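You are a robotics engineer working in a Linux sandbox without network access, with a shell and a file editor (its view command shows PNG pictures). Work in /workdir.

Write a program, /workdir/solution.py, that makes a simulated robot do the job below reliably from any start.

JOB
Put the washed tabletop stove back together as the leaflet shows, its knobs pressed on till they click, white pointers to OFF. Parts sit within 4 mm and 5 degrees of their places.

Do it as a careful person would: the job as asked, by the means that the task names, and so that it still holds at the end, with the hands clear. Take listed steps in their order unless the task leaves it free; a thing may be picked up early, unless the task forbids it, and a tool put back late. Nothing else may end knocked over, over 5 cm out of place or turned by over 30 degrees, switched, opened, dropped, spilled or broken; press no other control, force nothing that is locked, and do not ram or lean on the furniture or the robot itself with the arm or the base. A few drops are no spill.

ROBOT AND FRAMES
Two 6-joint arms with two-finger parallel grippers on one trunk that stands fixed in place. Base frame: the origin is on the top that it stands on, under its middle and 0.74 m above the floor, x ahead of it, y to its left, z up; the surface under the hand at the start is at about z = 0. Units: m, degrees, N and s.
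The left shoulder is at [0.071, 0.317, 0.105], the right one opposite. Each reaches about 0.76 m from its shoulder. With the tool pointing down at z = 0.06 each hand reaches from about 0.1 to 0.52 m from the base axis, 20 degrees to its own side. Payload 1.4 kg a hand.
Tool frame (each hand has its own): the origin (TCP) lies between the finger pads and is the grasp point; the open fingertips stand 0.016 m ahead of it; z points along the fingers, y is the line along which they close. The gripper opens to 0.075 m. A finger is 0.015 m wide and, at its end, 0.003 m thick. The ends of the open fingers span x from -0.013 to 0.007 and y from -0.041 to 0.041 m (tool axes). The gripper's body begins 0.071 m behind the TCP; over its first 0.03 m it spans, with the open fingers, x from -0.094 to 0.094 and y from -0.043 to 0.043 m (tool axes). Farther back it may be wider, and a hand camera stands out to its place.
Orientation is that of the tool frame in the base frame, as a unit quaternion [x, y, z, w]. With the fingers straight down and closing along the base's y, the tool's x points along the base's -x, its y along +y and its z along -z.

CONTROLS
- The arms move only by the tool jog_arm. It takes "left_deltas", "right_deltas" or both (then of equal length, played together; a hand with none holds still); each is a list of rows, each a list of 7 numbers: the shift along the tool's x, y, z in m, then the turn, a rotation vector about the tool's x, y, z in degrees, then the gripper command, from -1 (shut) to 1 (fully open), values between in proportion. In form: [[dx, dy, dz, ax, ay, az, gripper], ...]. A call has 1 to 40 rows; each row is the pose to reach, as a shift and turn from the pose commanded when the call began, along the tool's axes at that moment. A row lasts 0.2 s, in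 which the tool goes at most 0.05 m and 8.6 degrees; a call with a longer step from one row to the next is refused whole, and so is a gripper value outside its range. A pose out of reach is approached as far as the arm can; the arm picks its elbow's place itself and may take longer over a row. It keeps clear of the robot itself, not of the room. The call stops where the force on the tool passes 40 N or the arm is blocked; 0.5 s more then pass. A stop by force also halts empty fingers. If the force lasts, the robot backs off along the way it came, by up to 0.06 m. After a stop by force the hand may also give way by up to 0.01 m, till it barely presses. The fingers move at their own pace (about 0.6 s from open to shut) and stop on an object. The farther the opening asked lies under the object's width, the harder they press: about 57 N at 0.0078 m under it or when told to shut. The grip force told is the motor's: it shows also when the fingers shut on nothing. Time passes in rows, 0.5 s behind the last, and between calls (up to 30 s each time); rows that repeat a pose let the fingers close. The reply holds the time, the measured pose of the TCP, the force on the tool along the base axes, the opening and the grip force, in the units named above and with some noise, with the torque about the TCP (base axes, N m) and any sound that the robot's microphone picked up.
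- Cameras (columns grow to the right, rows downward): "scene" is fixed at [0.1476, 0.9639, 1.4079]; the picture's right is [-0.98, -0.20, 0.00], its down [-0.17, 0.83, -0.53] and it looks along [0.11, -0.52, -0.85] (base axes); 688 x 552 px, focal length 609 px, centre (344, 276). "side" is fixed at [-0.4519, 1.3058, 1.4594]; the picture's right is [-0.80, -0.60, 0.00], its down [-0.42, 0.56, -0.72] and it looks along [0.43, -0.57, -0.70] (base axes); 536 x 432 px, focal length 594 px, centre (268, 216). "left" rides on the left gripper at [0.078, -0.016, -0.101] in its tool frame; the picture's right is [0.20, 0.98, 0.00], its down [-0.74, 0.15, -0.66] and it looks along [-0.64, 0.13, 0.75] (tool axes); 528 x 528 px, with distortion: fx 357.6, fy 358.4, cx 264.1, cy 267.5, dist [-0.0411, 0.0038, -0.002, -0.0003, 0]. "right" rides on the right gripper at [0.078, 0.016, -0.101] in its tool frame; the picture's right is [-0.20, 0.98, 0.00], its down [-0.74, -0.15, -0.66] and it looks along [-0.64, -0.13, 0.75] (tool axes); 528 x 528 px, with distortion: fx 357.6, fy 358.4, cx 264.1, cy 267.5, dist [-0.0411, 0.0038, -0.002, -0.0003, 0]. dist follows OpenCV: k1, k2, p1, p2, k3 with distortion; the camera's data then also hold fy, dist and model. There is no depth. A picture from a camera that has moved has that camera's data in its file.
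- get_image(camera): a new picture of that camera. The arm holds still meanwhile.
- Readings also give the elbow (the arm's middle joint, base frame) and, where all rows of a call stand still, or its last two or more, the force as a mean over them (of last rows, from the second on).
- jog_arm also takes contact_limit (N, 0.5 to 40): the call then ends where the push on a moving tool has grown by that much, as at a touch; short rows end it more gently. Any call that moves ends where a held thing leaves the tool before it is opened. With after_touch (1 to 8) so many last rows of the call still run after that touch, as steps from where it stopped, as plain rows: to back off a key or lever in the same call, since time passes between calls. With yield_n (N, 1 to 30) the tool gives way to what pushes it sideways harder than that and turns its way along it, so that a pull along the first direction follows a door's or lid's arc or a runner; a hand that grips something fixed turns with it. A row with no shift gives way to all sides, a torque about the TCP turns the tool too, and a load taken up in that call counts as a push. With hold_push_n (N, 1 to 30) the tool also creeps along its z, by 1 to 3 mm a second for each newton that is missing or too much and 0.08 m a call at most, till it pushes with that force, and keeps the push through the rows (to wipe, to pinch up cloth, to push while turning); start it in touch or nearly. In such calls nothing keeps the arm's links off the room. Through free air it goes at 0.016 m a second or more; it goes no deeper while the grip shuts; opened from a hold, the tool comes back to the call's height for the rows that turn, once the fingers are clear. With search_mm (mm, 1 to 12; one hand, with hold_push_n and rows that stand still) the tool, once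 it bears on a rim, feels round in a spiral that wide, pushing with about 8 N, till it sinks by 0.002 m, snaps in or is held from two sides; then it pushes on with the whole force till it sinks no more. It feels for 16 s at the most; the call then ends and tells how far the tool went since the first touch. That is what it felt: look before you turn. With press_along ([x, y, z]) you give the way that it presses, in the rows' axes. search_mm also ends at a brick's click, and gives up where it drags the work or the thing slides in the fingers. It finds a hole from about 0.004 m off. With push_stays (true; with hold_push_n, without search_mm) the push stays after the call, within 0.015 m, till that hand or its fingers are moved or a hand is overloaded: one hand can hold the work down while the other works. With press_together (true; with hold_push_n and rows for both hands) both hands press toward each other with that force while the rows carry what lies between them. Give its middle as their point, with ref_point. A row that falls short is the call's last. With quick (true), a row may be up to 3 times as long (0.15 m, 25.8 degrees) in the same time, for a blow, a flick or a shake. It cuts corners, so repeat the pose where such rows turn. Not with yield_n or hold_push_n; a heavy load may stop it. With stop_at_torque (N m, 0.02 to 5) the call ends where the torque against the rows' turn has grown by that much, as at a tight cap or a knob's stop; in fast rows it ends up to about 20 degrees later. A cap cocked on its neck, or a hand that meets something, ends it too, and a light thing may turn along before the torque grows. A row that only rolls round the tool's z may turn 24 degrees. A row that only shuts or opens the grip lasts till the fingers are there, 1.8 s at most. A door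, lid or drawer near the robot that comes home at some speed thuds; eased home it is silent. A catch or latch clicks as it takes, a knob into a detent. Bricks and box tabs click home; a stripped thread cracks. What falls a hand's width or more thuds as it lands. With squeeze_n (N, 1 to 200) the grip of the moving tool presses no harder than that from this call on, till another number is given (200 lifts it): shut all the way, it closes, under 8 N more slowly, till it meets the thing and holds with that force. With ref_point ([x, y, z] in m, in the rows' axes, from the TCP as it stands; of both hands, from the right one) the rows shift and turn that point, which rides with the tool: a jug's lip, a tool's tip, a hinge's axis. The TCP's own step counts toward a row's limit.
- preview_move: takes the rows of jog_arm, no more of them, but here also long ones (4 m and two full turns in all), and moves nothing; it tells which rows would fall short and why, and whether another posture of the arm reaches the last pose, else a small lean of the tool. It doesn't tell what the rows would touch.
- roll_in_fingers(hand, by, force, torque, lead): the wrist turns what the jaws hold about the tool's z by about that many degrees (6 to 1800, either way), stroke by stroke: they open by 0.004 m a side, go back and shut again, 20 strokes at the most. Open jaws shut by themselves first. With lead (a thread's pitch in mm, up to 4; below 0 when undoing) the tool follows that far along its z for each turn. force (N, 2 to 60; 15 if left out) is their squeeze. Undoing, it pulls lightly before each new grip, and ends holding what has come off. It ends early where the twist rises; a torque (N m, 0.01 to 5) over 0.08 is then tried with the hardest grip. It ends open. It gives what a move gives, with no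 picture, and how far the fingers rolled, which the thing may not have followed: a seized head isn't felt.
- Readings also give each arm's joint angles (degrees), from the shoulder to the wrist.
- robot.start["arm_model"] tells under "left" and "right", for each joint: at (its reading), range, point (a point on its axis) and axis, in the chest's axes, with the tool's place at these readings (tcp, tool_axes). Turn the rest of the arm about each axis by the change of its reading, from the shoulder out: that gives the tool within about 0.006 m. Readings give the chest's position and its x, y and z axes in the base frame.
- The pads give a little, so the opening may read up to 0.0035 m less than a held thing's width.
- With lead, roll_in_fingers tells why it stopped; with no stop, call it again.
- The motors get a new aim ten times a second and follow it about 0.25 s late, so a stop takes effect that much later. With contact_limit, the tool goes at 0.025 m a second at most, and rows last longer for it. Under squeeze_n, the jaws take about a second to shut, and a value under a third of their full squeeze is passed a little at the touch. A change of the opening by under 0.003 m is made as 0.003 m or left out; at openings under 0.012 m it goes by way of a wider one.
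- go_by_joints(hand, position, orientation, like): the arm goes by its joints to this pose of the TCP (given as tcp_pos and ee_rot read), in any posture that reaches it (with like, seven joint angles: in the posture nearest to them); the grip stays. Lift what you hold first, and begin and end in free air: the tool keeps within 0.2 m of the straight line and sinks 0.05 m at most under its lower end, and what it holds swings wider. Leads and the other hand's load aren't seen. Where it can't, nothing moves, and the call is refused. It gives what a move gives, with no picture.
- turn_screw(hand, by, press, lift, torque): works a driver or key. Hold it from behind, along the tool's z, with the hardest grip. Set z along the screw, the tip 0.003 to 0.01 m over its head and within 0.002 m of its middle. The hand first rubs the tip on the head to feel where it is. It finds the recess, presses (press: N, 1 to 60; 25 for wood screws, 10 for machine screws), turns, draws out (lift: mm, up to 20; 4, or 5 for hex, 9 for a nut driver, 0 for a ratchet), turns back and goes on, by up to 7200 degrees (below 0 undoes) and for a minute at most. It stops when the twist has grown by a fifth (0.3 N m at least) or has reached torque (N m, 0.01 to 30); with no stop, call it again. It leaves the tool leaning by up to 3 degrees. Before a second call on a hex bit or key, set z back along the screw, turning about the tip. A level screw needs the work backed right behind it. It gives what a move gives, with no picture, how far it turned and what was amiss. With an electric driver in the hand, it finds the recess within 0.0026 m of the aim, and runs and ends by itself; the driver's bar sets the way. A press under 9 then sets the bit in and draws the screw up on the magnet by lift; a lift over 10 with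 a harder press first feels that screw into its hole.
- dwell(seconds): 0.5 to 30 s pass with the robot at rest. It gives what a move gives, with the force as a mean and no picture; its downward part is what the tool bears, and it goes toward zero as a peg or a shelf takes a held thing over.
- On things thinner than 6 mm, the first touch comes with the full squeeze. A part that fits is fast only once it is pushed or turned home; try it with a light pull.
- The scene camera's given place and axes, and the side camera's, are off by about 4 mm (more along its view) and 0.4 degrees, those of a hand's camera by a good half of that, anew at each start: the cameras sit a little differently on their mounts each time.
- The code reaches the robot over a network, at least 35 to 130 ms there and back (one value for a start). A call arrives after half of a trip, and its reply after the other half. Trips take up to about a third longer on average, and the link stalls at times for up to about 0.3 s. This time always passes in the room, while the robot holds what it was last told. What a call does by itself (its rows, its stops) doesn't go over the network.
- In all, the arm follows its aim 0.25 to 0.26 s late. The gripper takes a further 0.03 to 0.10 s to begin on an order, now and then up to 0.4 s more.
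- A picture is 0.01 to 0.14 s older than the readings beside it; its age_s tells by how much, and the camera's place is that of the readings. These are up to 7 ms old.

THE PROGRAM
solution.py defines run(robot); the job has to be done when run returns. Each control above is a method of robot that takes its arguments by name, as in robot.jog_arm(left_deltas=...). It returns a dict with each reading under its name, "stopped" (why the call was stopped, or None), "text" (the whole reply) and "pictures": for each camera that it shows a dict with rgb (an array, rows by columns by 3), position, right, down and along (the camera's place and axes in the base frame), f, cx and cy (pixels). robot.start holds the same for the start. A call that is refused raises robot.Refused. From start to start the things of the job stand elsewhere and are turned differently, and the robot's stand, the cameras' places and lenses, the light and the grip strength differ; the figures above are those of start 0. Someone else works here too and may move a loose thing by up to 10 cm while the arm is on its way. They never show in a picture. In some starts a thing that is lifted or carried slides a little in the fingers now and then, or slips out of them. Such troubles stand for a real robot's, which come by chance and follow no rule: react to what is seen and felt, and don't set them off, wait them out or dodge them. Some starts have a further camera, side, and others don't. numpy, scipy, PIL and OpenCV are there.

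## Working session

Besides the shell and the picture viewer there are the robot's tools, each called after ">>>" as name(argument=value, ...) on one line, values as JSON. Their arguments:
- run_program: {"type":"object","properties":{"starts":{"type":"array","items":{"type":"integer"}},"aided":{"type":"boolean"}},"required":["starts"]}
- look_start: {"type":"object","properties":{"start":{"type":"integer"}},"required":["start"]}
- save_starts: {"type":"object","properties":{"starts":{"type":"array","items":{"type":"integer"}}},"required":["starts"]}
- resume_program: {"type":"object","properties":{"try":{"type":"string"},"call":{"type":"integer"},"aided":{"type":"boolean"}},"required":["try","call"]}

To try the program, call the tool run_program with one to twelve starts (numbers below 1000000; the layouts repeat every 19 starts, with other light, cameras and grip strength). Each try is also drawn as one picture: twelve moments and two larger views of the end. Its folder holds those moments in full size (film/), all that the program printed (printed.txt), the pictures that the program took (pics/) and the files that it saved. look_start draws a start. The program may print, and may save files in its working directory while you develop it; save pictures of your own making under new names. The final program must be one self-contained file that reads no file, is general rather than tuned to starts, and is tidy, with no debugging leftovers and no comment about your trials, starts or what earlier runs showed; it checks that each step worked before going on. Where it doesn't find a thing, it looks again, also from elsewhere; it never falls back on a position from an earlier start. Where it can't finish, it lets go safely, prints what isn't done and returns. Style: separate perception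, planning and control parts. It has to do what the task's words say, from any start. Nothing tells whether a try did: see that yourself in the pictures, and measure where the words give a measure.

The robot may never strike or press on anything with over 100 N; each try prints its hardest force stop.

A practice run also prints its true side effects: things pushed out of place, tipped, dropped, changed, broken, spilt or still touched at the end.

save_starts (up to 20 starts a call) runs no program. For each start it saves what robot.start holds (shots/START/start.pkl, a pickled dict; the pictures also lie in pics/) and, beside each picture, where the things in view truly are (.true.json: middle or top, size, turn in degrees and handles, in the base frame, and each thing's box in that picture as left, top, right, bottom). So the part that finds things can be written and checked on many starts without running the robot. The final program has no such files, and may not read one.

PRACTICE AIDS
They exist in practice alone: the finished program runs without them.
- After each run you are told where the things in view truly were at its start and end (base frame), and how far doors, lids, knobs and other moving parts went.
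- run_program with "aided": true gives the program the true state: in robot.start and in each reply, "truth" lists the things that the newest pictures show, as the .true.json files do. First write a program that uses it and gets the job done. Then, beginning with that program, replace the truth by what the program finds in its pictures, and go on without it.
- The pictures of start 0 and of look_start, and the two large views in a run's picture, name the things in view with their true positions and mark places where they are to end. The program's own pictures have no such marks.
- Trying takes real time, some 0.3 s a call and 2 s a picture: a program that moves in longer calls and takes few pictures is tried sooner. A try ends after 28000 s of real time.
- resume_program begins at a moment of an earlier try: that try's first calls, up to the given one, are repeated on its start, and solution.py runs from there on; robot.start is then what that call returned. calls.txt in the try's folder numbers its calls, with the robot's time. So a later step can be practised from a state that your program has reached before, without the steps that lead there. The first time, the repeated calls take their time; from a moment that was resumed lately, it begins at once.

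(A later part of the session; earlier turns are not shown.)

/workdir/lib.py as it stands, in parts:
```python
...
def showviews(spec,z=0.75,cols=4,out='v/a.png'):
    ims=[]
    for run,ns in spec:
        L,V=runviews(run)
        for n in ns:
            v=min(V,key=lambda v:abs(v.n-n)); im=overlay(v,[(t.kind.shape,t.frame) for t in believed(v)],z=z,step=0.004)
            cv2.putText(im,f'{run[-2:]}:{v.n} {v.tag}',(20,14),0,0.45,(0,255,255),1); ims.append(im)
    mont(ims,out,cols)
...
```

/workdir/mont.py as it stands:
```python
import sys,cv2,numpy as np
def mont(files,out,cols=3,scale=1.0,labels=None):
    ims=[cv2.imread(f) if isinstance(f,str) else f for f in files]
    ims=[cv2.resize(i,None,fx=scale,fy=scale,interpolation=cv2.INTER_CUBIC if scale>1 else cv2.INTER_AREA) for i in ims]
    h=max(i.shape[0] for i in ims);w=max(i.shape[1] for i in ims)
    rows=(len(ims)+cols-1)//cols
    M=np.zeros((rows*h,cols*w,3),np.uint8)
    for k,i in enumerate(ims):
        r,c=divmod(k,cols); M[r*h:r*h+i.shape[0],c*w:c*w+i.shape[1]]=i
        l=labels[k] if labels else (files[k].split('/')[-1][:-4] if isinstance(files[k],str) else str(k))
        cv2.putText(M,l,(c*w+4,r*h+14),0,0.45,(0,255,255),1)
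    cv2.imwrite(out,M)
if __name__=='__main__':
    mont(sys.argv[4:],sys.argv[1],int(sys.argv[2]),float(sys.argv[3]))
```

>>> run_program(starts=[63,60,70,71,72,74,68,65], aided=true)

```text
start 63: the program ran to its end; ended at 393 s after 167 calls; force stops 0; side effects: none; picture: runs/018_start63/film.png
truly, at the start (base frame, m): green tabletop stove middle [0.271, 0.092, 0.04], turned -88.0 degrees; drip bowl middle [0.529, -0.262, 0.016], turned -90.0 degrees; large flame ring middle [0.418, 0.483, 0.019], turned -89.0 degrees; large flame cover middle [0.27, -0.492, 0.017], turned -15.0 degrees; pot support middle [0.244, 0.642, 0.033], turned 159.0 degrees; drip bowl middle [0.478, -0.416, 0.017], turned 56.0 degrees; small flame ring middle [0.532, 0.5, 0.015], turned 129.0 degrees; small flame cover middle [0.269, -0.334, 0.017], turned 51.0 degrees; pot support middle [0.293, 0.447, 0.033], turned -89.0 degrees; drip bowl middle [0.143, -0.436, 0.017], turned 168.0 degrees; medium flame ring middle [0.419, 0.406, 0.019], turned -89.0 degrees; medium flame cover middle [0.258, -0.247, 0.017], turned -20.0 degrees; pot support middle [0.418, 0.643, 0.033], turned -5.0 degrees; wind guard middle [0.331, -0.188, 0.048], turned 1.0 degrees; red stove knob middle [0.125, 0.416, 0.013], turned 11.0 degrees; red stove knob middle [0.081, 0.473, 0.013], turned 104.0 degrees
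truly, at the end (base frame, m): green tabletop stove middle [0.271, 0.092, 0.04], turned -88.0 degrees; drip bowl middle [0.526, -0.262, 0.017], turned -90.0 degrees; large flame ring middle [0.418, 0.483, 0.019], turned -89.0 degrees; large flame cover middle [0.269, -0.494, 0.017], turned -15.0 degrees; pot support middle [0.244, 0.642, 0.033], turned 159.0 degrees; drip bowl middle [0.477, -0.416, 0.017], turned 57.0 degrees; small flame ring middle [0.532, 0.5, 0.015], turned 129.0 degrees; small flame cover middle [0.267, -0.336, 0.017], turned 52.0 degrees; pot support middle [0.293, 0.447, 0.033], turned -89.0 degrees; drip bowl middle [0.142, -0.438, 0.016], turned 168.0 degrees; medium flame ring middle [0.419, 0.406, 0.019], turned -89.0 degrees; medium flame cover middle [0.255, -0.249, 0.017], turned -19.0 degrees; pot support middle [0.418, 0.643, 0.033], turned -5.0 degrees; wind guard middle [0.337, -0.187, 0.03], turned 1.0 degrees; red stove knob middle [0.125, 0.416, 0.013], turned 11.0 degrees; red stove knob middle [0.081, 0.473, 0.013], turned 104.0 degrees
86 Setback: the wind guard can't be made out in the hand
122 Setback: the wind guard isn't where it was
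138 Setback: the wind guard isn't where it was
150 Setback: no wind guard is within reach
152 Setback: the left arm can't get a look at a place
154 Setback: the left arm can't get a look at a place
156 Setback: the left arm can't get a look at a place
158 Setback: the left arm can't get a look at a place
160 Setback: the left arm can't get a look at a place
162 Setback: the left arm can't get a look at a place
164 Setback: the left arm can't get a look at a place
166 Setback: the left arm can't get a look at a place
166 Setback: no wind guard could be put on
167 Not put on: drip bowl, drip bowl, drip bowl, large flame ring, small flame ring, medium flame ring, large flame cover, small flame cover, medium flame cover, pot support, pot support, pot support, wind guard, knob, knob, knob.
167 cpu 92 clock 392.6

start 60: the program ran to its end; ended at 502 s after 274 calls; force stops 0; side effects: none; picture: runs/018_start60/film.png
truly, at the start (base frame, m): green tabletop stove middle [0.33, -0.195, 0.04], turned -86.0 degrees; drip bowl middle [0.569, -0.682, 0.017], turned 169.0 degrees; large flame ring middle [0.558, 0.059, 0.016], turned 12.0 degrees; large flame cover middle [0.358, -0.773, 0.017], turned 152.0 degrees; pot support middle [0.369, 0.323, 0.033], turned -178.0 degrees; drip bowl middle [0.481, -0.815, 0.015], turned -169.0 degrees; small flame ring middle [0.45, 0.157, 0.019], turned -179.0 degrees; small flame cover middle [0.362, -0.651, 0.017], turned -83.0 degrees; pot support middle [0.34, 0.14, 0.033], turned -90.0 degrees; drip bowl middle [0.214, -0.763, 0.017], turned -64.0 degrees; medium flame ring middle [0.465, 0.098, 0.019], turned -90.0 degrees; medium flame cover middle [0.256, -0.545, 0.017], turned -91.0 degrees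; pot support middle [0.515, 0.279, 0.033], turned 86.0 degrees; wind guard middle [0.393, -0.484, 0.048], turned -1.0 degrees; red stove knob middle [0.221, 0.25, 0.023], turned -19.0 degrees; red stove knob middle [0.142, 0.166, 0.013], turned -14.0 degrees
truly, at the end (base frame, m): green tabletop stove middle [0.33, -0.195, 0.04], turned -86.0 degrees; drip bowl middle [0.569, -0.682, 0.017], turned 169.0 degrees; large flame ring middle [0.558, 0.059, 0.016], turned 12.0 degrees; large flame cover middle [0.358, -0.773, 0.017], turned 152.0 degrees; pot support middle [0.369, 0.323, 0.033], turned -178.0 degrees; drip bowl middle [0.481, -0.815, 0.015], turned -169.0 degrees; small flame ring middle [0.45, 0.157, 0.019], turned -179.0 degrees; small flame cover middle [0.362, -0.651, 0.017], turned -83.0 degrees; pot support middle [0.34, 0.14, 0.033], turned -90.0 degrees; drip bowl middle [0.214, -0.763, 0.017], turned -64.0 degrees; medium flame ring middle [0.465, 0.098, 0.019], turned -90.0 degrees; medium flame cover middle [0.256, -0.545, 0.017], turned -91.0 degrees; pot support middle [0.515, 0.279, 0.033], turned 86.0 degrees; wind guard middle [0.418, -0.188, 0.093], turned 94.0 degrees; red stove knob middle [0.221, 0.25, 0.023], turned -19.0 degrees; red stove knob middle [0.142, 0.166, 0.013], turned -14.0 degrees
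199 Setback: the wind guard doesn't rest as it should
274 Not put on: drip bowl, drip bowl, drip bowl, large flame ring, small flame ring, medium flame ring, large flame cover, small flame cover, medium flame cover, pot support, pot support, pot support, knob, knob, knob.
274 cpu 41 clock 501.9

start 70: the program ran to its end; ended at 301 s after 116 calls; force stops 0; side effects: none; picture: runs/018_start70/film.png
truly, at the start (base frame, m): green tabletop stove middle [0.336, 0.139, 0.04], turned -91.0 degrees; drip bowl middle [0.499, -0.23, 0.017], turned -164.0 degrees; large flame ring middle [0.467, 0.536, 0.019], turned -91.0 degrees; large flame cover middle [0.338, -0.224, 0.017], turned -91.0 degrees; pot support middle [0.346, 0.694, 0.033], turned -97.0 degrees; drip bowl middle [0.523, -0.43, 0.017], turned -80.0 degrees; small flame ring middle [0.581, 0.563, 0.016], turned -115.0 degrees; small flame cover middle [0.194, -0.369, 0.017], turned -86.0 degrees; pot support middle [0.358, 0.516, 0.033], turned 98.0 degrees; drip bowl middle [0.311, -0.428, 0.017], turned -131.0 degrees; medium flame ring middle [0.523, 0.411, 0.016], turned 73.0 degrees; medium flame cover middle [0.317, -0.302, 0.017], turned -147.0 degrees; pot support middle [0.493, 0.661, 0.033], turned -91.0 degrees; wind guard middle [0.384, -0.14, 0.048], turned -1.0 degrees; red stove knob middle [0.144, 0.474, 0.013], turned -110.0 degrees; red stove knob middle [0.16, 0.583, 0.013], turned 89.0 degrees
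truly, at the end (base frame, m): green tabletop stove middle [0.336, 0.139, 0.04], turned -91.0 degrees; drip bowl middle [0.499, -0.23, 0.017], turned -164.0 degrees; large flame ring middle [0.467, 0.536, 0.019], turned -91.0 degrees; large flame cover middle [0.338, -0.224, 0.017], turned -91.0 degrees; pot support middle [0.346, 0.694, 0.033], turned -97.0 degrees; drip bowl middle [0.523, -0.43, 0.017], turned -80.0 degrees; small flame ring middle [0.581, 0.563, 0.016], turned -115.0 degrees; small flame cover middle [0.194, -0.369, 0.017], turned -86.0 degrees; pot support middle [0.358, 0.516, 0.033], turned 98.0 degrees; drip bowl middle [0.311, -0.428, 0.017], turned -131.0 degrees; medium flame ring middle [0.523, 0.411, 0.016], turned 73.0 degrees; medium flame cover middle [0.317, -0.302, 0.017], turned -147.0 degrees; pot support middle [0.493, 0.661, 0.033], turned -91.0 degrees; wind guard middle [0.384, -0.14, 0.048], turned -1.0 degrees; red stove knob middle [0.144, 0.474, 0.013], turned -110.0 degrees; red stove knob middle [0.16, 0.583, 0.013], turned 89.0 degrees
70 Setback: no wind guard is within reach
75 Setback: no wind guard is within reach
79 Setback: no wind guard is within reach
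83 Setback: no wind guard is within reach
87 Setback: no wind guard is within reach
91 Setback: no wind guard is within reach
95 Setback: no wind guard is within reach
99 Setback: no wind guard is within reach
103 Setback: no wind guard is within reach
107 Setback: no wind guard is within reach
111 Setback: no wind guard is within reach
115 Setback: no wind guard is within reach
115 Setback: no wind guard could be put on
116 Not put on: drip bowl, drip bowl, drip bowl, large flame ring, small flame ring, medium flame ring, large flame cover, small flame cover, medium flame cover, pot support, pot support, pot support, wind guard, knob, knob, knob.
116 cpu 68 clock 300.6

start 71: the program ran to its end; ended at 415 s after 186 calls; force stops 1, the hardest at 40 N; side effects: none; picture: runs/018_start71/film.png
truly, at the start (base frame, m): green tabletop stove middle [0.263, -0.001, 0.04], turned -89.0 degrees; drip bowl middle [0.414, -0.386, 0.017], turned -89.0 degrees; large flame ring middle [0.415, 0.375, 0.019], turned -90.0 degrees; large flame cover middle [0.299, -0.373, 0.017], turned -89.0 degrees; pot support middle [0.29, 0.5, 0.033], turned -90.0 degrees; drip bowl middle [0.361, -0.601, 0.017], turned 70.0 degrees; small flame ring middle [0.508, 0.262, 0.019], turned 117.0 degrees; small flame cover middle [0.24, -0.424, 0.017], turned -89.0 degrees; pot support middle [0.29, 0.34, 0.033], turned -90.0 degrees; drip bowl middle [0.196, -0.557, 0.017], turned 174.0 degrees; medium flame ring middle [0.388, 0.45, 0.019], turned 96.0 degrees; pot support middle [0.51, 0.528, 0.032], turned -156.0 degrees; wind guard middle [0.343, -0.288, 0.048], turned 1.0 degrees; red stove knob middle [0.129, 0.351, 0.019], turned -165.0 degrees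; red stove knob middle [0.086, 0.477, 0.013], turned -167.0 degrees; red stove knob middle [0.198, 0.3, 0.023], turned 86.0 degrees
truly, at the end (base frame, m): green tabletop stove middle [0.263, -0.001, 0.04], turned -89.0 degrees; drip bowl middle [0.414, -0.386, 0.017], turned -89.0 degrees; large flame ring middle [0.415, 0.375, 0.019], turned -90.0 degrees; large flame cover middle [0.299, -0.373, 0.017], turned -91.0 degrees; pot support middle [0.29, 0.5, 0.033], turned -90.0 degrees; drip bowl middle [0.361, -0.601, 0.017], turned 70.0 degrees; small flame ring middle [0.508, 0.262, 0.019], turned 117.0 degrees; small flame cover middle [0.241, -0.427, 0.017], turned -87.0 degrees; pot support middle [0.29, 0.34, 0.033], turned -90.0 degrees; drip bowl middle [0.197, -0.557, 0.017], turned 174.0 degrees; medium flame ring middle [0.388, 0.45, 0.019], turned 96.0 degrees; medium flame cover middle [0.207, -0.356, 0.019], turned -90.0 degrees; pot support middle [0.51, 0.528, 0.032], turned -156.0 degrees; wind guard middle [0.256, -0.347, 0.027], turned 33.0 degrees; red stove knob middle [0.129, 0.351, 0.019], turned -165.0 degrees; red stove knob middle [0.086, 0.477, 0.013], turned -167.0 degrees
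173 Setback: the right arm was held up: stopped in row 4 (right hand): the force on the tool passed its limit at 40 N (the readings are from after the stop); the commanded pose is now the measured one
177 Setback: the right arm was held up: out of reach
180 Setback: the right arm was held up: out of reach
184 Setback: the right arm can't get a look at a place
184 Setback: the right arm can't get a look at a place
184 Setback: the right arm can't get a look at a place
184 Setback: the right arm can't get a look at a place
184 Setback: the right arm can't get a look at a place
184 Setback: the right arm can't get a look at a place
184 Setback: the right arm can't get a look at a place
184 Setback: the right arm can't get a look at a place
184 Setback: the right arm can't get a look at a place
184 Setback: the right arm can't get a look at a place
184 Setback: the right arm can't get a look at a place
184 Setback: no wind guard could be put on
186 Not put on: drip bowl, drip bowl, drip bowl, large flame ring, small flame ring, medium flame ring, large flame cover, small flame cover, medium flame cover, pot support, pot support, pot support, wind guard, knob, knob, knob.
186 cpu 65 clock 415.2

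start 72: the program ran to its end; ended at 292 s after 141 calls; force stops 0; side effects: none; picture: runs/018_start72/film.png
truly, at the start (base frame, m): green tabletop stove middle [0.313, 0.063, 0.04], turned -91.0 degrees; drip bowl middle [0.513, -0.355, 0.017], turned 72.0 degrees; large flame ring middle [0.565, 0.317, 0.016], turned -177.0 degrees; large flame cover middle [0.4, -0.352, 0.017], turned 93.0 degrees; pot support middle [0.34, 0.55, 0.033], turned -90.0 degrees; drip bowl middle [0.503, -0.571, 0.016], turned 72.0 degrees; small flame ring middle [0.535, 0.39, 0.019], turned -90.0 degrees; small flame cover middle [0.292, -0.424, 0.017], turned 60.0 degrees; pot support middle [0.34, 0.39, 0.033], turned -90.0 degrees; drip bowl middle [0.33, -0.55, 0.017], turned -123.0 degrees; medium flame ring middle [0.461, 0.395, 0.019], turned 72.0 degrees; medium flame cover middle [0.262, -0.304, 0.017], turned -92.0 degrees; pot support middle [0.534, 0.61, 0.031], turned -68.0 degrees; wind guard middle [0.399, -0.244, 0.048], turned -2.0 degrees; red stove knob middle [0.154, 0.473, 0.013], turned 58.0 degrees; red stove knob middle [0.231, 0.605, 0.023], turned 173.0 degrees
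truly, at the end (base frame, m): green tabletop stove middle [0.313, 0.063, 0.04], turned -91.0 degrees; drip bowl middle [0.513, -0.355, 0.017], turned 72.0 degrees; large flame ring middle [0.565, 0.317, 0.016], turned -177.0 degrees; large flame cover middle [0.4, -0.352, 0.017], turned 93.0 degrees; pot support middle [0.34, 0.55, 0.033], turned -90.0 degrees; drip bowl middle [0.503, -0.571, 0.016], turned 72.0 degrees; small flame ring middle [0.535, 0.39, 0.019], turned -90.0 degrees; small flame cover middle [0.292, -0.424, 0.017], turned 60.0 degrees; pot support middle [0.34, 0.39, 0.033], turned -90.0 degrees; drip bowl middle [0.33, -0.55, 0.017], turned -123.0 degrees; medium flame ring middle [0.461, 0.395, 0.019], turned 72.0 degrees; medium flame cover middle [0.262, -0.304, 0.017], turned -92.0 degrees; pot support middle [0.534, 0.61, 0.031], turned -68.0 degrees; wind guard middle [0.4, 0.063, 0.093], turned 89.0 degrees; red stove knob middle [0.154, 0.473, 0.013], turned 58.0 degrees; red stove knob middle [0.231, 0.605, 0.023], turned 173.0 degrees
141 Not put on: drip bowl, drip bowl, drip bowl, large flame ring, small flame ring, medium flame ring, large flame cover, small flame cover, medium flame cover, pot support, pot support, pot support, knob, knob, knob.
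141 cpu 39 clock 292.4

start 74: the program ran to its end; ended at 542 s after 206 calls; force stops 0; side effects: none; picture: runs/018_start74/film.png
truly, at the start (base frame, m): green tabletop stove middle [0.263, 0.051, 0.04], turned -87.0 degrees; drip bowl middle [0.427, -0.365, 0.017], turned 45.0 degrees; large flame ring middle [0.499, 0.459, 0.019], turned -50.0 degrees; large flame cover middle [0.333, -0.516, 0.017], turned 48.0 degrees; pot support middle [0.292, 0.558, 0.033], turned -86.0 degrees; drip bowl middle [0.497, -0.529, 0.017], turned 107.0 degrees; small flame ring middle [0.516, 0.341, 0.019], turned 100.0 degrees; small flame cover middle [0.239, -0.381, 0.017], turned -89.0 degrees; pot support middle [0.303, 0.399, 0.033], turned -86.0 degrees; drip bowl middle [0.184, -0.499, 0.017], turned -33.0 degrees; medium flame ring middle [0.405, 0.451, 0.019], turned -4.0 degrees; medium flame cover middle [0.207, -0.312, 0.017], turned -89.0 degrees; pot support middle [0.507, 0.612, 0.031], turned -174.0 degrees; wind guard middle [0.341, -0.245, 0.048], turned 1.0 degrees; red stove knob middle [0.159, 0.602, 0.023], turned -6.0 degrees; red stove knob middle [0.104, 0.486, 0.013], turned -89.0 degrees
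truly, at the end (base frame, m): green tabletop stove middle [0.263, 0.051, 0.04], turned -87.0 degrees; drip bowl middle [0.427, -0.365, 0.017], turned 45.0 degrees; large flame ring middle [0.499, 0.459, 0.019], turned -50.0 degrees; large flame cover middle [0.333, -0.516, 0.017], turned 48.0 degrees; pot support middle [0.292, 0.558, 0.033], turned -86.0 degrees; drip bowl middle [0.497, -0.529, 0.017], turned 107.0 degrees; small flame ring middle [0.516, 0.341, 0.019], turned 100.0 degrees; small flame cover middle [0.239, -0.381, 0.017], turned -89.0 degrees; pot support middle [0.303, 0.399, 0.033], turned -86.0 degrees; drip bowl middle [0.184, -0.499, 0.017], turned -33.0 degrees; medium flame ring middle [0.405, 0.451, 0.019], turned -4.0 degrees; medium flame cover middle [0.207, -0.312, 0.017], turned -89.0 degrees; pot support middle [0.507, 0.612, 0.031], turned -174.0 degrees; wind guard middle [0.345, -0.231, 0.056], turned -1.0 degrees; red stove knob middle [0.159, 0.602, 0.023], turned -6.0 degrees; red stove knob middle [0.104, 0.486, 0.013], turned -89.0 degrees
113 Setback: the wind guard can't be set down as it is held
148 Setback: the wind guard isn't where it was
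160 Setback: the wind guard isn't where it was
177 Setback: the wind guard isn't where it was
191 Setback: the left arm can't get a look at a place
193 Setback: the left arm can't get a look at a place
195 Setback: the left arm can't get a look at a place
197 Setback: the left arm can't get a look at a place
199 Setback: the left arm can't get a look at a place
201 Setback: the left arm can't get a look at a place
203 Setback: the left arm can't get a look at a place
205 Setback: the left arm can't get a look at a place
205 Setback: no wind guard could be put on
206 Not put on: drip bowl, drip bowl, drip bowl, large flame ring, small flame ring, medium flame ring, large flame cover, small flame cover, medium flame cover, pot support, pot support, pot support, wind guard, knob, knob, knob.
206 cpu 99 clock 542.1

start 68: the program ran to its end; ended at 291 s after 137 calls; force stops 0; side effects: none; picture: runs/018_start68/film.png
truly, at the start (base frame, m): green tabletop stove middle [0.323, 0.098, 0.04], turned -88.0 degrees; drip bowl middle [0.551, -0.293, 0.017], turned 137.0 degrees; large flame ring middle [0.465, 0.475, 0.019], turned -90.0 degrees; large flame cover middle [0.382, -0.296, 0.017], turned -86.0 degrees; pot support middle [0.34, 0.6, 0.033], turned -90.0 degrees; drip bowl middle [0.523, -0.484, 0.017], turned -114.0 degrees; small flame ring middle [0.553, 0.419, 0.019], turned -87.0 degrees; small flame cover middle [0.358, -0.381, 0.017], turned -2.0 degrees; pot support middle [0.34, 0.44, 0.033], turned -90.0 degrees; drip bowl middle [0.292, -0.506, 0.016], turned -106.0 degrees; medium flame ring middle [0.465, 0.398, 0.019], turned -90.0 degrees; medium flame cover middle [0.257, -0.33, 0.017], turned 72.0 degrees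; pot support middle [0.49, 0.6, 0.033], turned -90.0 degrees; wind guard middle [0.38, -0.179, 0.048], turned 2.0 degrees; red stove knob middle [0.208, 0.632, 0.023], turned -35.0 degrees; red stove knob middle [0.204, 0.512, 0.023], turned 58.0 degrees
truly, at the end (base frame, m): green tabletop stove middle [0.323, 0.098, 0.04], turned -88.0 degrees; drip bowl middle [0.551, -0.293, 0.017], turned 137.0 degrees; large flame ring middle [0.465, 0.475, 0.019], turned -90.0 degrees; large flame cover middle [0.382, -0.296, 0.017], turned -86.0 degrees; pot support middle [0.34, 0.6, 0.033], turned -90.0 degrees; drip bowl middle [0.523, -0.484, 0.017], turned -114.0 degrees; small flame ring middle [0.553, 0.419, 0.019], turned -87.0 degrees; small flame cover middle [0.358, -0.381, 0.017], turned -2.0 degrees; pot support middle [0.34, 0.44, 0.033], turned -90.0 degrees; drip bowl middle [0.292, -0.506, 0.016], turned -106.0 degrees; medium flame ring middle [0.465, 0.398, 0.019], turned -90.0 degrees; medium flame cover middle [0.257, -0.33, 0.017], turned 72.0 degrees; pot support middle [0.49, 0.6, 0.033], turned -90.0 degrees; wind guard middle [0.409, 0.102, 0.093], turned 92.0 degrees; red stove knob middle [0.208, 0.632, 0.023], turned -35.0 degrees; red stove knob middle [0.204, 0.512, 0.023], turned 58.0 degrees
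137 Not put on: drip bowl, drip bowl, drip bowl, large flame ring, small flame ring, medium flame ring, large flame cover, small flame cover, medium flame cover, pot support, pot support, pot support, knob, knob, knob.
137 cpu 32 clock 290.6

start 65: the program ran to its end; ended at 478 s after 246 calls; force stops 0; side effects: none; picture: runs/018_start65/film.png
truly, at the start (base frame, m): green tabletop stove middle [0.316, 0.103, 0.04], turned -88.0 degrees; drip bowl middle [0.465, -0.37, 0.017], turned -90.0 degrees; large flame ring middle [0.465, 0.475, 0.019], turned -90.0 degrees; large flame cover middle [0.354, -0.255, 0.017], turned 9.0 degrees; pot support middle [0.333, 0.67, 0.033], turned 91.0 degrees; drip bowl middle [0.496, -0.518, 0.017], turned -174.0 degrees; small flame ring middle [0.554, 0.366, 0.019], turned -6.0 degrees; small flame cover middle [0.265, -0.333, 0.017], turned -135.0 degrees; pot support middle [0.34, 0.44, 0.033], turned -90.0 degrees; drip bowl middle [0.222, -0.459, 0.017], turned 20.0 degrees; medium flame ring middle [0.575, 0.475, 0.017], turned -110.0 degrees; medium flame cover middle [0.259, -0.264, 0.017], turned -89.0 degrees; pot support middle [0.54, 0.644, 0.032], turned -60.0 degrees; wind guard middle [0.393, -0.199, 0.048], turned 1.0 degrees; red stove knob middle [0.181, 0.578, 0.019], turned -36.0 degrees; red stove knob middle [0.137, 0.515, 0.013], turned -124.0 degrees
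truly, at the end (base frame, m): green tabletop stove middle [0.316, 0.103, 0.04], turned -88.0 degrees; drip bowl middle [0.465, -0.37, 0.017], turned -90.0 degrees; large flame ring middle [0.465, 0.475, 0.019], turned -90.0 degrees; large flame cover middle [0.354, -0.255, 0.017], turned 9.0 degrees; pot support middle [0.333, 0.67, 0.033], turned 91.0 degrees; drip bowl middle [0.496, -0.518, 0.017], turned -174.0 degrees; small flame ring middle [0.554, 0.366, 0.019], turned -6.0 degrees; small flame cover middle [0.265, -0.333, 0.017], turned -135.0 degrees; pot support middle [0.34, 0.44, 0.033], turned -90.0 degrees; drip bowl middle [0.222, -0.459, 0.017], turned 20.0 degrees; medium flame ring middle [0.575, 0.475, 0.017], turned -110.0 degrees; medium flame cover middle [0.259, -0.264, 0.017], turned -89.0 degrees; pot support middle [0.54, 0.644, 0.032], turned -60.0 degrees; wind guard middle [0.403, 0.106, 0.093], turned 92.0 degrees; red stove knob middle [0.181, 0.578, 0.019], turned -36.0 degrees; red stove knob middle [0.137, 0.515, 0.013], turned -124.0 degrees
170 Setback: the wind guard doesn't rest as it should
246 Not put on: drip bowl, drip bowl, drip bowl, large flame ring, small flame ring, medium flame ring, large flame cover, small flame cover, medium flame cover, pot support, pot support, pot support, knob, knob, knob.
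246 cpu 48 clock 478.2
```

```bash
cd /workdir; for s in 63 60 70 71 72 74 68 65; do echo "== $s"; grep -v "can't get a look\|within reach" runs/018_start$s/dev.txt | cut -c1-150 | head -50; done
```

```text
== 63
 72  lacking ['drip bowl', 'small flame ring', 'knob'] 13
 77    guard [ 340.2 -177.3    8.1] 0.704568154553412
 79    under 0.62 [-6.9  0.1 -4.6  0.   1.8 -0.4]
 79  > wind guard 0 right final cost 4.5 lean 30
 83    reach [ 0.   0.4 -0.2]
 84    width 0.0065
 86    hold 0.24 [ 0.4 -0.1 -0.4 -0.1  0.1  0. ]
 86 Setback: the wind guard can't be made out in the hand
 89    hold 0.62 [-2.4 -0.4 -0.8 -0.5  1.9 -0.2]
105    guard [ 266.4 -184.7    2.7] 0.03527903344392589
122    guard [149.5  59.1  10.7] 0.18728635309057803
122 Setback: the wind guard isn't where it was
138    guard [298.5 342.1   9.5] 0.31231545212553624
138 Setback: the wind guard isn't where it was
166 Setback: no wind guard could be put on
167 Not put on: drip bowl, drip bowl, drip bowl, large flame ring, small flame ring, medium flame ring, large flame cover, small flame cover, medium f
167 cpu 92 clock 392.6
== 60
 70  lacking ['large flame ring', 'medium flame cover'] 15
 75    guard [ 393.1 -483.6   12.2] 0.5691584692911349
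 77    under 0.73 [ 1.9 -0.1 -2.9 -0.  -0.8  0.4]
 77  > wind guard 0 right final cost 5.1 lean 24
 81    reach [-0.9 -1.7 -1.7]
 82    width 0.0074
 84    hold 0.85 [-1.1 -0.1 -0.4 -0.1  1.  -0.4]
 87    hold 0.92 [ 1.7 -0.  -0.4 -0.  -0.  -0.1]
 91    both 0.69 [-0.4  1.9  0.8  0.  -0.1  0.1]
111    both 0.64 [-0.4  2.1 -1.3  2.6  0.6  0.3]
111    ends [  -0.3  202.8   22.5    1.3 -197.2   25.9]
115    hold 0.86 [ 0.1  0.2 -1.   0.3  0.1 -0.2]
119    both 0.71 [-0.8  1.2 -0.1  0.5  0.1  0.1]
139    both 0.64 [ 1.1  1.4 -0.7  2.2 -0.1  0.1]
139    ends [   3.3  206.9   25.3    3.6 -193.1   26.7]
143    hold 0.84 [-0.1  0.1 -0.6  0.1  0.1 -0.1]
147    both 0.7 [-0.8  1.6 -1.1  0.   0.1  0. ]
167    both 0.55 [ 1.4 -0.8 -6.5  0.6  0.2 -0.1]
167    ends [   1.5  198.6   10.5    2.2 -201.1   26.6]
185    both 0.53 [-1.   1.1  1.8  0.3 -0.1 -0.3]
185    ends [   1.5  205.3   12.7    0.2 -194.5    2. ]
194    rests 0.61 [-0.3  8.4 12.3  3.9 -3.2  0.1]
199    rests 0.56 [ 0.  -0.2 10.9  3.6 -2.1 -0.1]
199 Setback: the wind guard doesn't rest as it should
204    guard [ 417.7 -180.9   67.3] 0.7460845291966881
206    under 0.82 [ 2.1  0.   2.1  0.   0.2 -0.5]
206  > wind guard 0 right final cost 4.0 lean 16
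212    reach [ 0.8  1.  -0.8]
213    width 0.0067
215    hold 0.84 [-1.3 -0.2 -0.5 -0.2  1.   0.1]
217    hold 0.9 [-0.3 -0.1 -0.5 -0.2 -0.  -0.1]
221    both 0.71 [ 1.5 -1.5 -2.5 -0.1 -1.9 -0.5]
241    both 0.63 [-1.2 -0.2  0.5 -0.1  1.   0. ]
241    ends [   2.6  199.8   14.6    2.9 -199.7   34.5]
259    both 0.53 [-0.6  2.4  0.2  0.6  0.5  0.2]
259    ends [   1.2  200.6   -1.6    0.1 -199.4   -2.8]
268    rests 0.59 [-0.6  1.6  0.3 -0.   1.  -0. ]
268  inspect
273    rests 0.61 [-0.8  1.6  0.5 -0.1  1.  -0. ]
274 Not put on: drip bowl, drip bowl, drip bowl, large flame ring, small flame ring, medium flame ring, large flame cover, small flame cover, medium f
274 cpu 41 clock 501.9
== 70
 70  lacking ['small flame ring', 'small flame cover'] 14
 75    guard [ 384.4 -139.5   10.5] 0.5223053100200854
 79    guard [ 385.3 -141.8   10.2] 0.5210904601567936
 83    guard [ 385.1 -140.5   11.4] 0.5093770304508006
 87    guard [ 385.7 -140.8    9.2] 0.49963126510816247
 91    guard [ 384.8 -139.8   10.7] 0.49002655087971575
 95    guard [ 384.4 -139.7   11.4] 0.47212712215738206
 99    guard [ 385.4 -140.3   10.1] 0.49599491734562123
103    guard [ 385.1 -139.7    9.9] 0.4503223193049405
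107    guard [ 385.1 -139.7    9.9] 0.4714490204131897
111    guard [ 385.3 -139.6    9.7] 0.4823924339633173
115    guard [ 386.  -140.1    8.9] 0.4881031992129785
115 Setback: no wind guard could be put on
116 Not put on: drip bowl, drip bowl, drip bowl, large flame ring, small flame ring, medium flame ring, large flame cover, small flame cover, medium f
116 cpu 68 clock 300.6
== 71
 70  lacking ['medium flame cover'] 15
 75    guard [ 337.4 -290.3   10.1] 0.7691723754269161
 77    under 0.72 [-4.  -0.  -7.9  0.   2.1  0. ]
 79    under 0.77 [-1.5 -0.  -4.1  0.   0.6  0.1]
 79  > wind guard 0 right final cost 4.2 lean 24
 83    reach [0.9 0.7 1.2]
 84    width 0.0056
 86    hold 0.54 [-1.2  0.1  0.1  0.1  0.3  0. ]
 88    hold 0.58 [-0.   0.1  0.6  0.2 -0.6 -0.2]
 92    both 0.5 [ 0.7  3.   7.2 -0.6 -1.6 -1.2]
112    both 0.67 [-0.4  1.4  0.7 -0.5 -1.   0.2]
112    ends [  -5.   202.7   14.1   -0.5 -196.5   39.1]
116    hold 0.87 [ -0.  -10.   -9.4 -16.   -0.4  -0.8]
120    both 0.27 [-0.4 -3.6 -0.6 -0.5 -0.  -0.1]
124    hold 0.87 [-0.5 -0.1  0.2 -0.1  0.3 -0.2]
128    both 0.49 [-4.2  8.6 -5.9 -1.2  0.7 -0.5]
148    both 0.3 [ 1.3 -0.3 -1.4 -1.  -1.1 -0.2]
152    hold 0.41 [  2.3 -22.5 -12.7 -24.1  -1.5  -0.4]
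156    both 0.31 [-2.2 -6.  -0.3 -0.6  0.1 -0.5]
160    hold 0.4 [-0.6 -0.1 -0.2 -0.1  0.7 -0.6]
164    both 0.63 [-7.5 27.8 -1.1  0.3  1.1  0.9]
173   STOP 173 stopped in row 4 (right hand): the force on the tool passed its limit at 40 N (the readings are from after the stop); the commanded pos
173 Setback: the right arm was held up: stopped in row 4 (right hand): the force on the tool passed its limit at 40 N (the readings are from after the
177 Setback: the right arm was held up: out of reach
180 Setback: the right arm was held up: out of reach
182   STOP 182 stopped in row 2 (right hand): the force on the tool changed by as much as was asked; the commanded pose now lies on the row's line, as
184 Setback: no wind guard could be put on
186 Not put on: drip bowl, drip bowl, drip bowl, large flame ring, small flame ring, medium flame ring, large flame cover, small flame cover, medium f
186 cpu 65 clock 415.2
== 72
 66  lacking [] 16
 71    guard [ 401.5 -242.7    9.1] 0.6837082174842777
 73    under 0.68 [-2.5 -0.1 -1.6  0.  -0.8 -0.4]
 73  > wind guard 0 right final cost 4.4 lean 30
 79    reach [ 0.8  1.  -0.6]
 80    width 0.007
 82    hold 0.83 [ 1.9  0.3  1.2  0.5 -1.2  0.2]
 84    hold 0.87 [-1.1 -0.   0.4 -0.   0.   0. ]
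 88    both 0.77 [ 0.7 -0.8  1.2  0.3 -0.4  0. ]
108    both 0.77 [ 0.7 -0.8  0.6  0.1 -0.3 -0.1]
108    ends [  -0.3  201.1   18.9   -0.8 -198.4   40.2]
126    both 0.77 [-1.4  1.6 -1.4 -0.2 -0.2  0.4]
126    ends [  -0.1  201.2   -0.9    1.2 -198.8    0.1]
135    rests 0.74 [-0.1  0.6  0.2  0.  -0.9 -0. ]
135  inspect
140    rests 0.75 [-0.3  0.6  0.2  0.1 -0.8  0. ]
141 Not put on: drip bowl, drip bowl, drip bowl, large flame ring, small flame ring, medium flame ring, large flame cover, small flame cover, medium f
141 cpu 39 clock 292.4
== 74
 72  lacking ['medium flame cover'] 15
 77    guard [ 372.1 -230.7   12.3] 0.6508471468664931
 79    under 0.7 [-1.1  0.  -4.6  0.   3.3 -0. ]
 79  > wind guard 0 right final cost 2.2 lean 25
 83    reach [1.1 0.3 0.2]
 84    width 0.0065
 86    hold 0.75 [-2.6 -0.1  0.1 -0.2  0.4  0. ]
 88    hold 0.56 [ 0.8  0.1  0.5  0.1 -0.6 -0.7]
 92    both 0.46 [ 1.1 -0.6 -6.3  4.3 -0.3  1.9]
112    both 0.53 [ 0.7  6.  -1.8  3.1 -0.7  0.1]
112    ends [  -0.3  207.9   27.5    1.2 -192.1   24.9]
113 Setback: the wind guard can't be set down as it is held
116    hold 0.47 [-10.8   0.4   0.9   0.6  11.6   2.9]
132    guard [ 295.6 -237.9    6.8] 0.29189595790437933
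148    guard [ 365.3 -205.6   13.6] 0.4468535194481447
148 Setback: the wind guard isn't where it was
160    guard [ 319.6 -218.3   13.2] 0.40994841888253736
160 Setback: the wind guard isn't where it was
177    guard [338.  334.    8.8] 0.286847696731734
177 Setback: the wind guard isn't where it was
205 Setback: no wind guard could be put on
206 Not put on: drip bowl, drip bowl, drip bowl, large flame ring, small flame ring, medium flame ring, large flame cover, small flame cover, medium f
206 cpu 99 clock 542.1
== 68
 62  lacking [] 16
 67    guard [ 379.1 -178.2   11.5] 0.6989211000659838
 69    under 0.82 [-1.  -0.1 -2.8 -0.  -0.2 -0.3]
 69  > wind guard 0 right final cost 7.7 lean 35
 75    reach [ 0.1 -0.6 -0.4]
 76    width 0.0077
 78    hold 0.85 [ 1.   0.2  0.6  0.3 -0.6  0. ]
 80    hold 0.88 [ 1.1  0.1  0.1  0.1  0.2 -0. ]
 84    both 0.83 [ 1.8  0.1 -0.   0.1 -0.4 -0. ]
104    both 0.83 [ 0.9 -0.2  0.3  0.1 -0.4 -0.3]
104    ends [  -0.9  200.5   19.9   -0.1 -199.    40. ]
122    both 0.84 [-0.8  0.3 -2.3 -0.9  0.3  0. ]
122    ends [   0.1  200.9   -1.4    0.3 -199.     3.4]
131    rests 0.74 [-0.2  0.9 -0.1  0.1 -1.8  0. ]
131  inspect
136    rests 0.75 [-0.6  0.7  0.4 -0.  -2.  -0. ]
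137 Not put on: drip bowl, drip bowl, drip bowl, large flame ring, small flame ring, medium flame ring, large flame cover, small flame cover, medium f
137 cpu 32 clock 290.6
== 65
 70  lacking ['medium flame ring', 'knob'] 14
 75    guard [ 397.  -198.2    8.1] 0.6298729599975285
 77    under 0.75 [-3.1 -0.1 -6.6 -0.1 -1.5 -0.3]
 77  > wind guard 0 right final cost 7.6 lean 35
 81    reach [-0.2 -0.   0. ]
 82    width 0.0069
 84    hold 0.71 [-0.2  0.   0.1  0.1  0.8  0.1]
 86    hold 0.64 [-1.5 -0.   0.2 -0.   0.3  0.1]
 90    both 0.66 [-0.4 -1.7  8.2  0.9 -1.8  0.1]
110    both 0.7 [ 0.6  1.6  2.5  1.2  1.9 -0.3]
110    ends [  -1.8  203.9   28.3   -3.1 -195.9   40.5]
114    hold 0.87 [-0.8  0.3 -0.4  0.4  0.4 -0.2]
118    both 0.58 [-0.9  5.5  0.5  0.1 -0.2  0.5]
138    both 0.45 [ 2.2 -5.4 -3.3 -1.3 -0.2 -0.4]
138    ends [   0.9  195.7   11.2   -0.2 -203.2   41.1]
156    both 0.44 [-0.9 -3.1 -0.9 -0.3  0.7 -0.6]
156    ends [   3.1  204.5   13.    -0.4 -195.4    3.8]
165    rests 0.6 [-1.4 -0.3 13.2  3.6  2.7  0.2]
170    rests 0.56 [-1.   0.2 12.9  3.7  2.8  0.2]
170 Setback: the wind guard doesn't rest as it should
174    guard [415.8 118.6  66.9] 0.5494444516132024
176    under 0.81 [-2.   0.   0.5  0.   0.8 -0.8]
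176  > wind guard 0 left final cost 3.7 lean 20
184    reach [ 0.7  0.  -0.6]
185    width 0.0076
187    hold 0.77 [-1.3  0.1 -0.5  0.2  1.4 -0. ]
189    hold 0.85 [-0.2  0.  -0.1  0.   0.3 -0. ]
193    both 0.79 [ 0.4 -1.7  0.  -0.2 -0.   0. ]
213    both 0.76 [ 1.1  0.7  0.3  0.1 -0.6  0.1]
213    ends [   1.7 -199.2   13.3    0.6  200.2   36.3]
231    both 0.68 [-0.6  0.5  0.4  0.3 -0.2 -0.2]
231    ends [   1.5 -197.4   -2.1    0.   202.5    3.2]
240    rests 0.63 [-0.4 -0.6  0.3  0.  -2.   0. ]
240  inspect
245    rests 0.65 [-0.5 -1.2  0.1  0.  -1.9  0. ]
246 Not put on: drip bowl, drip bowl, drip bowl, large flame ring, small flame ring, medium flame ring, large flame cover, small flame cover, medium f
246 cpu 48 clock 478.2
```

```bash
cd /workdir; cat lib.py | head -80; cat g2.py
```

```text
import glob,sys,os,pickle,json,time
for _f in sorted(glob.glob('/workdir/src/[a-z]_*.py')): exec(compile(open(_f).read(),_f,'exec'))
from mont import mont
np.set_printoptions(precision=2,suppress=True,linewidth=180)
def bgr(a): return np.ascontiguousarray(a[...,::-1]).astype('u1')
def overlay(v,items,ctr=None,half=70,z=3,gam=0.75,col=(0,255,0),step=0.002):
    if ctr is None: x0=y0=0; size=tuple(int(k*z) for k in v.lens.size)
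    else: x0,y0=(np.round(v.project(np.array(ctr)))-half).astype(int); size=(int(2*half*z),)*2
    A=np.array([[z,0,-(x0-0.5)*z-0.5],[0,z,-(y0-0.5)*z-0.5]],float)
    im=cv2.warpAffine(bgr((v.rgb/255.)**gam*255),A,size,flags=cv2.INTER_CUBIC)
    for it in items:
        P,_=visible_edges(v,it[0],it[1],step)
        for p in v.project(P)@A[:,:2].T+A[:,2]: cv2.circle(im,tuple(np.round(p).astype(int)),1 if z>1.5 else 0,it[2] if len(it)>2 else col,-1)
    return im
def read_pose(d,h): return pose(Rotation.from_quat(d[h+'_ee_rot']).as_matrix(),d[h+'_tcp_pos'])
def oldlog(run):
    L=pickle.load(open(f'/workdir/runs/{run}/log.pkl','rb')); out=[]
    mounts={h:inv(read_pose(L[0],h))@camera_pose(L[0]['pics'][h]) for h in SIDE}
    for d in L:
        if 'left_tcp_pos' in d: last=d
        if d['kind']=='pic' and d['cam'] in SIDE:
            h=d['cam']; out.append((h,inverse(SIDE[h],read_pose(last,h)),d['pics'][h],last[h+'_gripper_width']))
    return L[0],mounts,out
def readlog(run):
    out=[]
    with open(glob.glob(f'/workdir/runs/{run}*')[0]+'/log.pk','rb') as f:
        while True:
            try: out.append(pickle.load(f))
            except Exception: return out
def decode(p): return {**p,'rgb':cv2.imdecode(p['rgb'],1)}
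def truth_things(ts):
    out=[]
    for t in ts:
        for k in KINDS:
            if k.name in t['name']:
                yaw=(t['yaw']+(90 if k in(KNOB,GUARD) else 0))*DEG; th=Thing(k,pose(rot_z(yaw),np.array(t['centre'])-UP*k.height/2)); th.tilt=t['tilt']; out.append(th)
    return out
def shot(i):
    s=pickle.load(open(f'/workdir/shots/{i}/start.pkl','rb')); ts={}
    for f in glob.glob(f'/workdir/shots/{i}/pics/*.true.json'):
        for t in json.load(open(f))['things']: ts[t['name'],tuple(t['centre'])]=t
    return s,list(ts.values())
def true_stove(ts):
    t=[t for t in ts if 'tabletop stove' in t['name']][0]; return pose(rot_z((t['yaw']+90)*DEG),[*t['centre'][:2],PLATE_HEIGHT])@shift(-0.007)
def dataset(run):
    L=readlog(run); cal=[e[2] for e in L if e[0]=='note' and e[1]=='cal'][0]; V=[]; ts={}
    for e in L:
        if e[0]=='get_image' or e[0]=='start':
            for t in e[2].get('truth',[]): ts[t['name'],tuple(t['centre'])]=t
        if e[0]=='get_image': last=e[2]
        if e[0]=='note' and e[1]=='view':
            n=e[2]; h=n['arm']; p=decode(last['pictures'][h]); m=ArmModel(SIDE[h],cal['mounts'][h],cal['errors'][h])
            v=View(p,Lens(p,m.mount,n['width']),n['frame']); v.tag=n['tag']; v.arm=h; V.append(v)
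    ts=list(ts.values()); fix=cal['stove']@inv(true_stove(ts)); th=truth_things(ts)
    for t in th: t.frame=(fix if run.startswith('008') else shift(*(cal['stove']-true_stove(ts))[:3,3]))@t.frame
    return cal,V,th
RUNS=['008_start3']+[f'009_start{i}' for i in (39,40,42,43,47,53)]
def runviews(run):
    L=readlog(run); V=[]; s=L[0][2]
    for e in L:
        if e[0]=='get_image': last=e[2]
        if e[0]=='note' and e[1]=='view':
            n=e[2]; h=n['arm']; p=decode(last['pictures'][h]); v=View(p,Lens(p,n['mount'],n['width']),n['frame']); v.note=n; v.n=n['n']; v.tag=n['tag']; v.arm=h; v.truth=last.get('truth'); V.append(v)
    return L,V
KN={k.name:k for k in KINDS}
def believed(v): return [Thing(KN[k],f,seat=s) for k,f,s in v.note['things']]
def showviews(spec,z=0.75,cols=4,out='v/a.png'):
    ims=[]
    for run,ns in spec:
        L,V=runviews(run)
        for n in ns:
            v=min(V,key=lambda v:abs(v.n-n)); im=overlay(v,[(t.kind.shape,t.frame) for t in believed(v)],z=z,step=0.004)
            cv2.putText(im,f'{run[-2:]}:{v.n} {v.tag}',(20,14),0,0.45,(0,255,255),1); ims.append(im)
    mont(ims,out,cols)
def model_from(V,h):
    """arm errors refitted from logged (q, tool) pairs"""
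    from scipy.optimize import least_squares
    vs=[v for v in V if v.arm==h][-12:]; q=np.array([v.q for v in vs]); T=np.array([v.note['tool'] for v in vs])
    def f(e):
        g=to_vector(inv(ArmModel(SIDE[h],vs[0].note['mount'],e).tool(q))@T); return np.r_[(g/([0.0005]*3+[0.002]*3)).ravel(),(e-ArmModel.USUAL)/ArmModel.SPREAD]
from plan import *
for k in KINDS: print(k.name,np.isinf(grips(k)[2]).reshape(-1,len(LEANS)).astype(int).tolist()[:3] if np.isinf(grips(k)[2]).any() else 'ok')
for i in range(19):
    S,th=layout(i); g=[t for t in th if t.kind is GUARD][0]
    rest=[Thing(k,S@s,seat=0) for k in [BOWL,SUPPORT] for s in k.seats]+[t for t in th if t.kind is KNOB]
    out=[]
    for things in (rest+[g],th):
        p=plan_transfer(spaces(S,things,g),g,S@GUARD.seats[0],[])
        if p is None: out.append('none'); continue
        h=inv(p.hold); out.append('%s lean %.0f tcp y %.0f z %.0f cost %.1f'%(p.arm,tilt_of(p.tool*[1,-1,-1,1])/DEG,h[1,3]*1e3,h[2,3]*1e3,p.cost))
    print(i,out)
```

```bash
cd /workdir; export OMP_NUM_THREADS=1; python3 -c "
from lib import *
showviews([('018_start63',[75,77,79,86,89]),('018_start71',[86,91,92,111,112,116]),('018_start74',[86])],z=0.9)
"
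```

```text
(no output)
```

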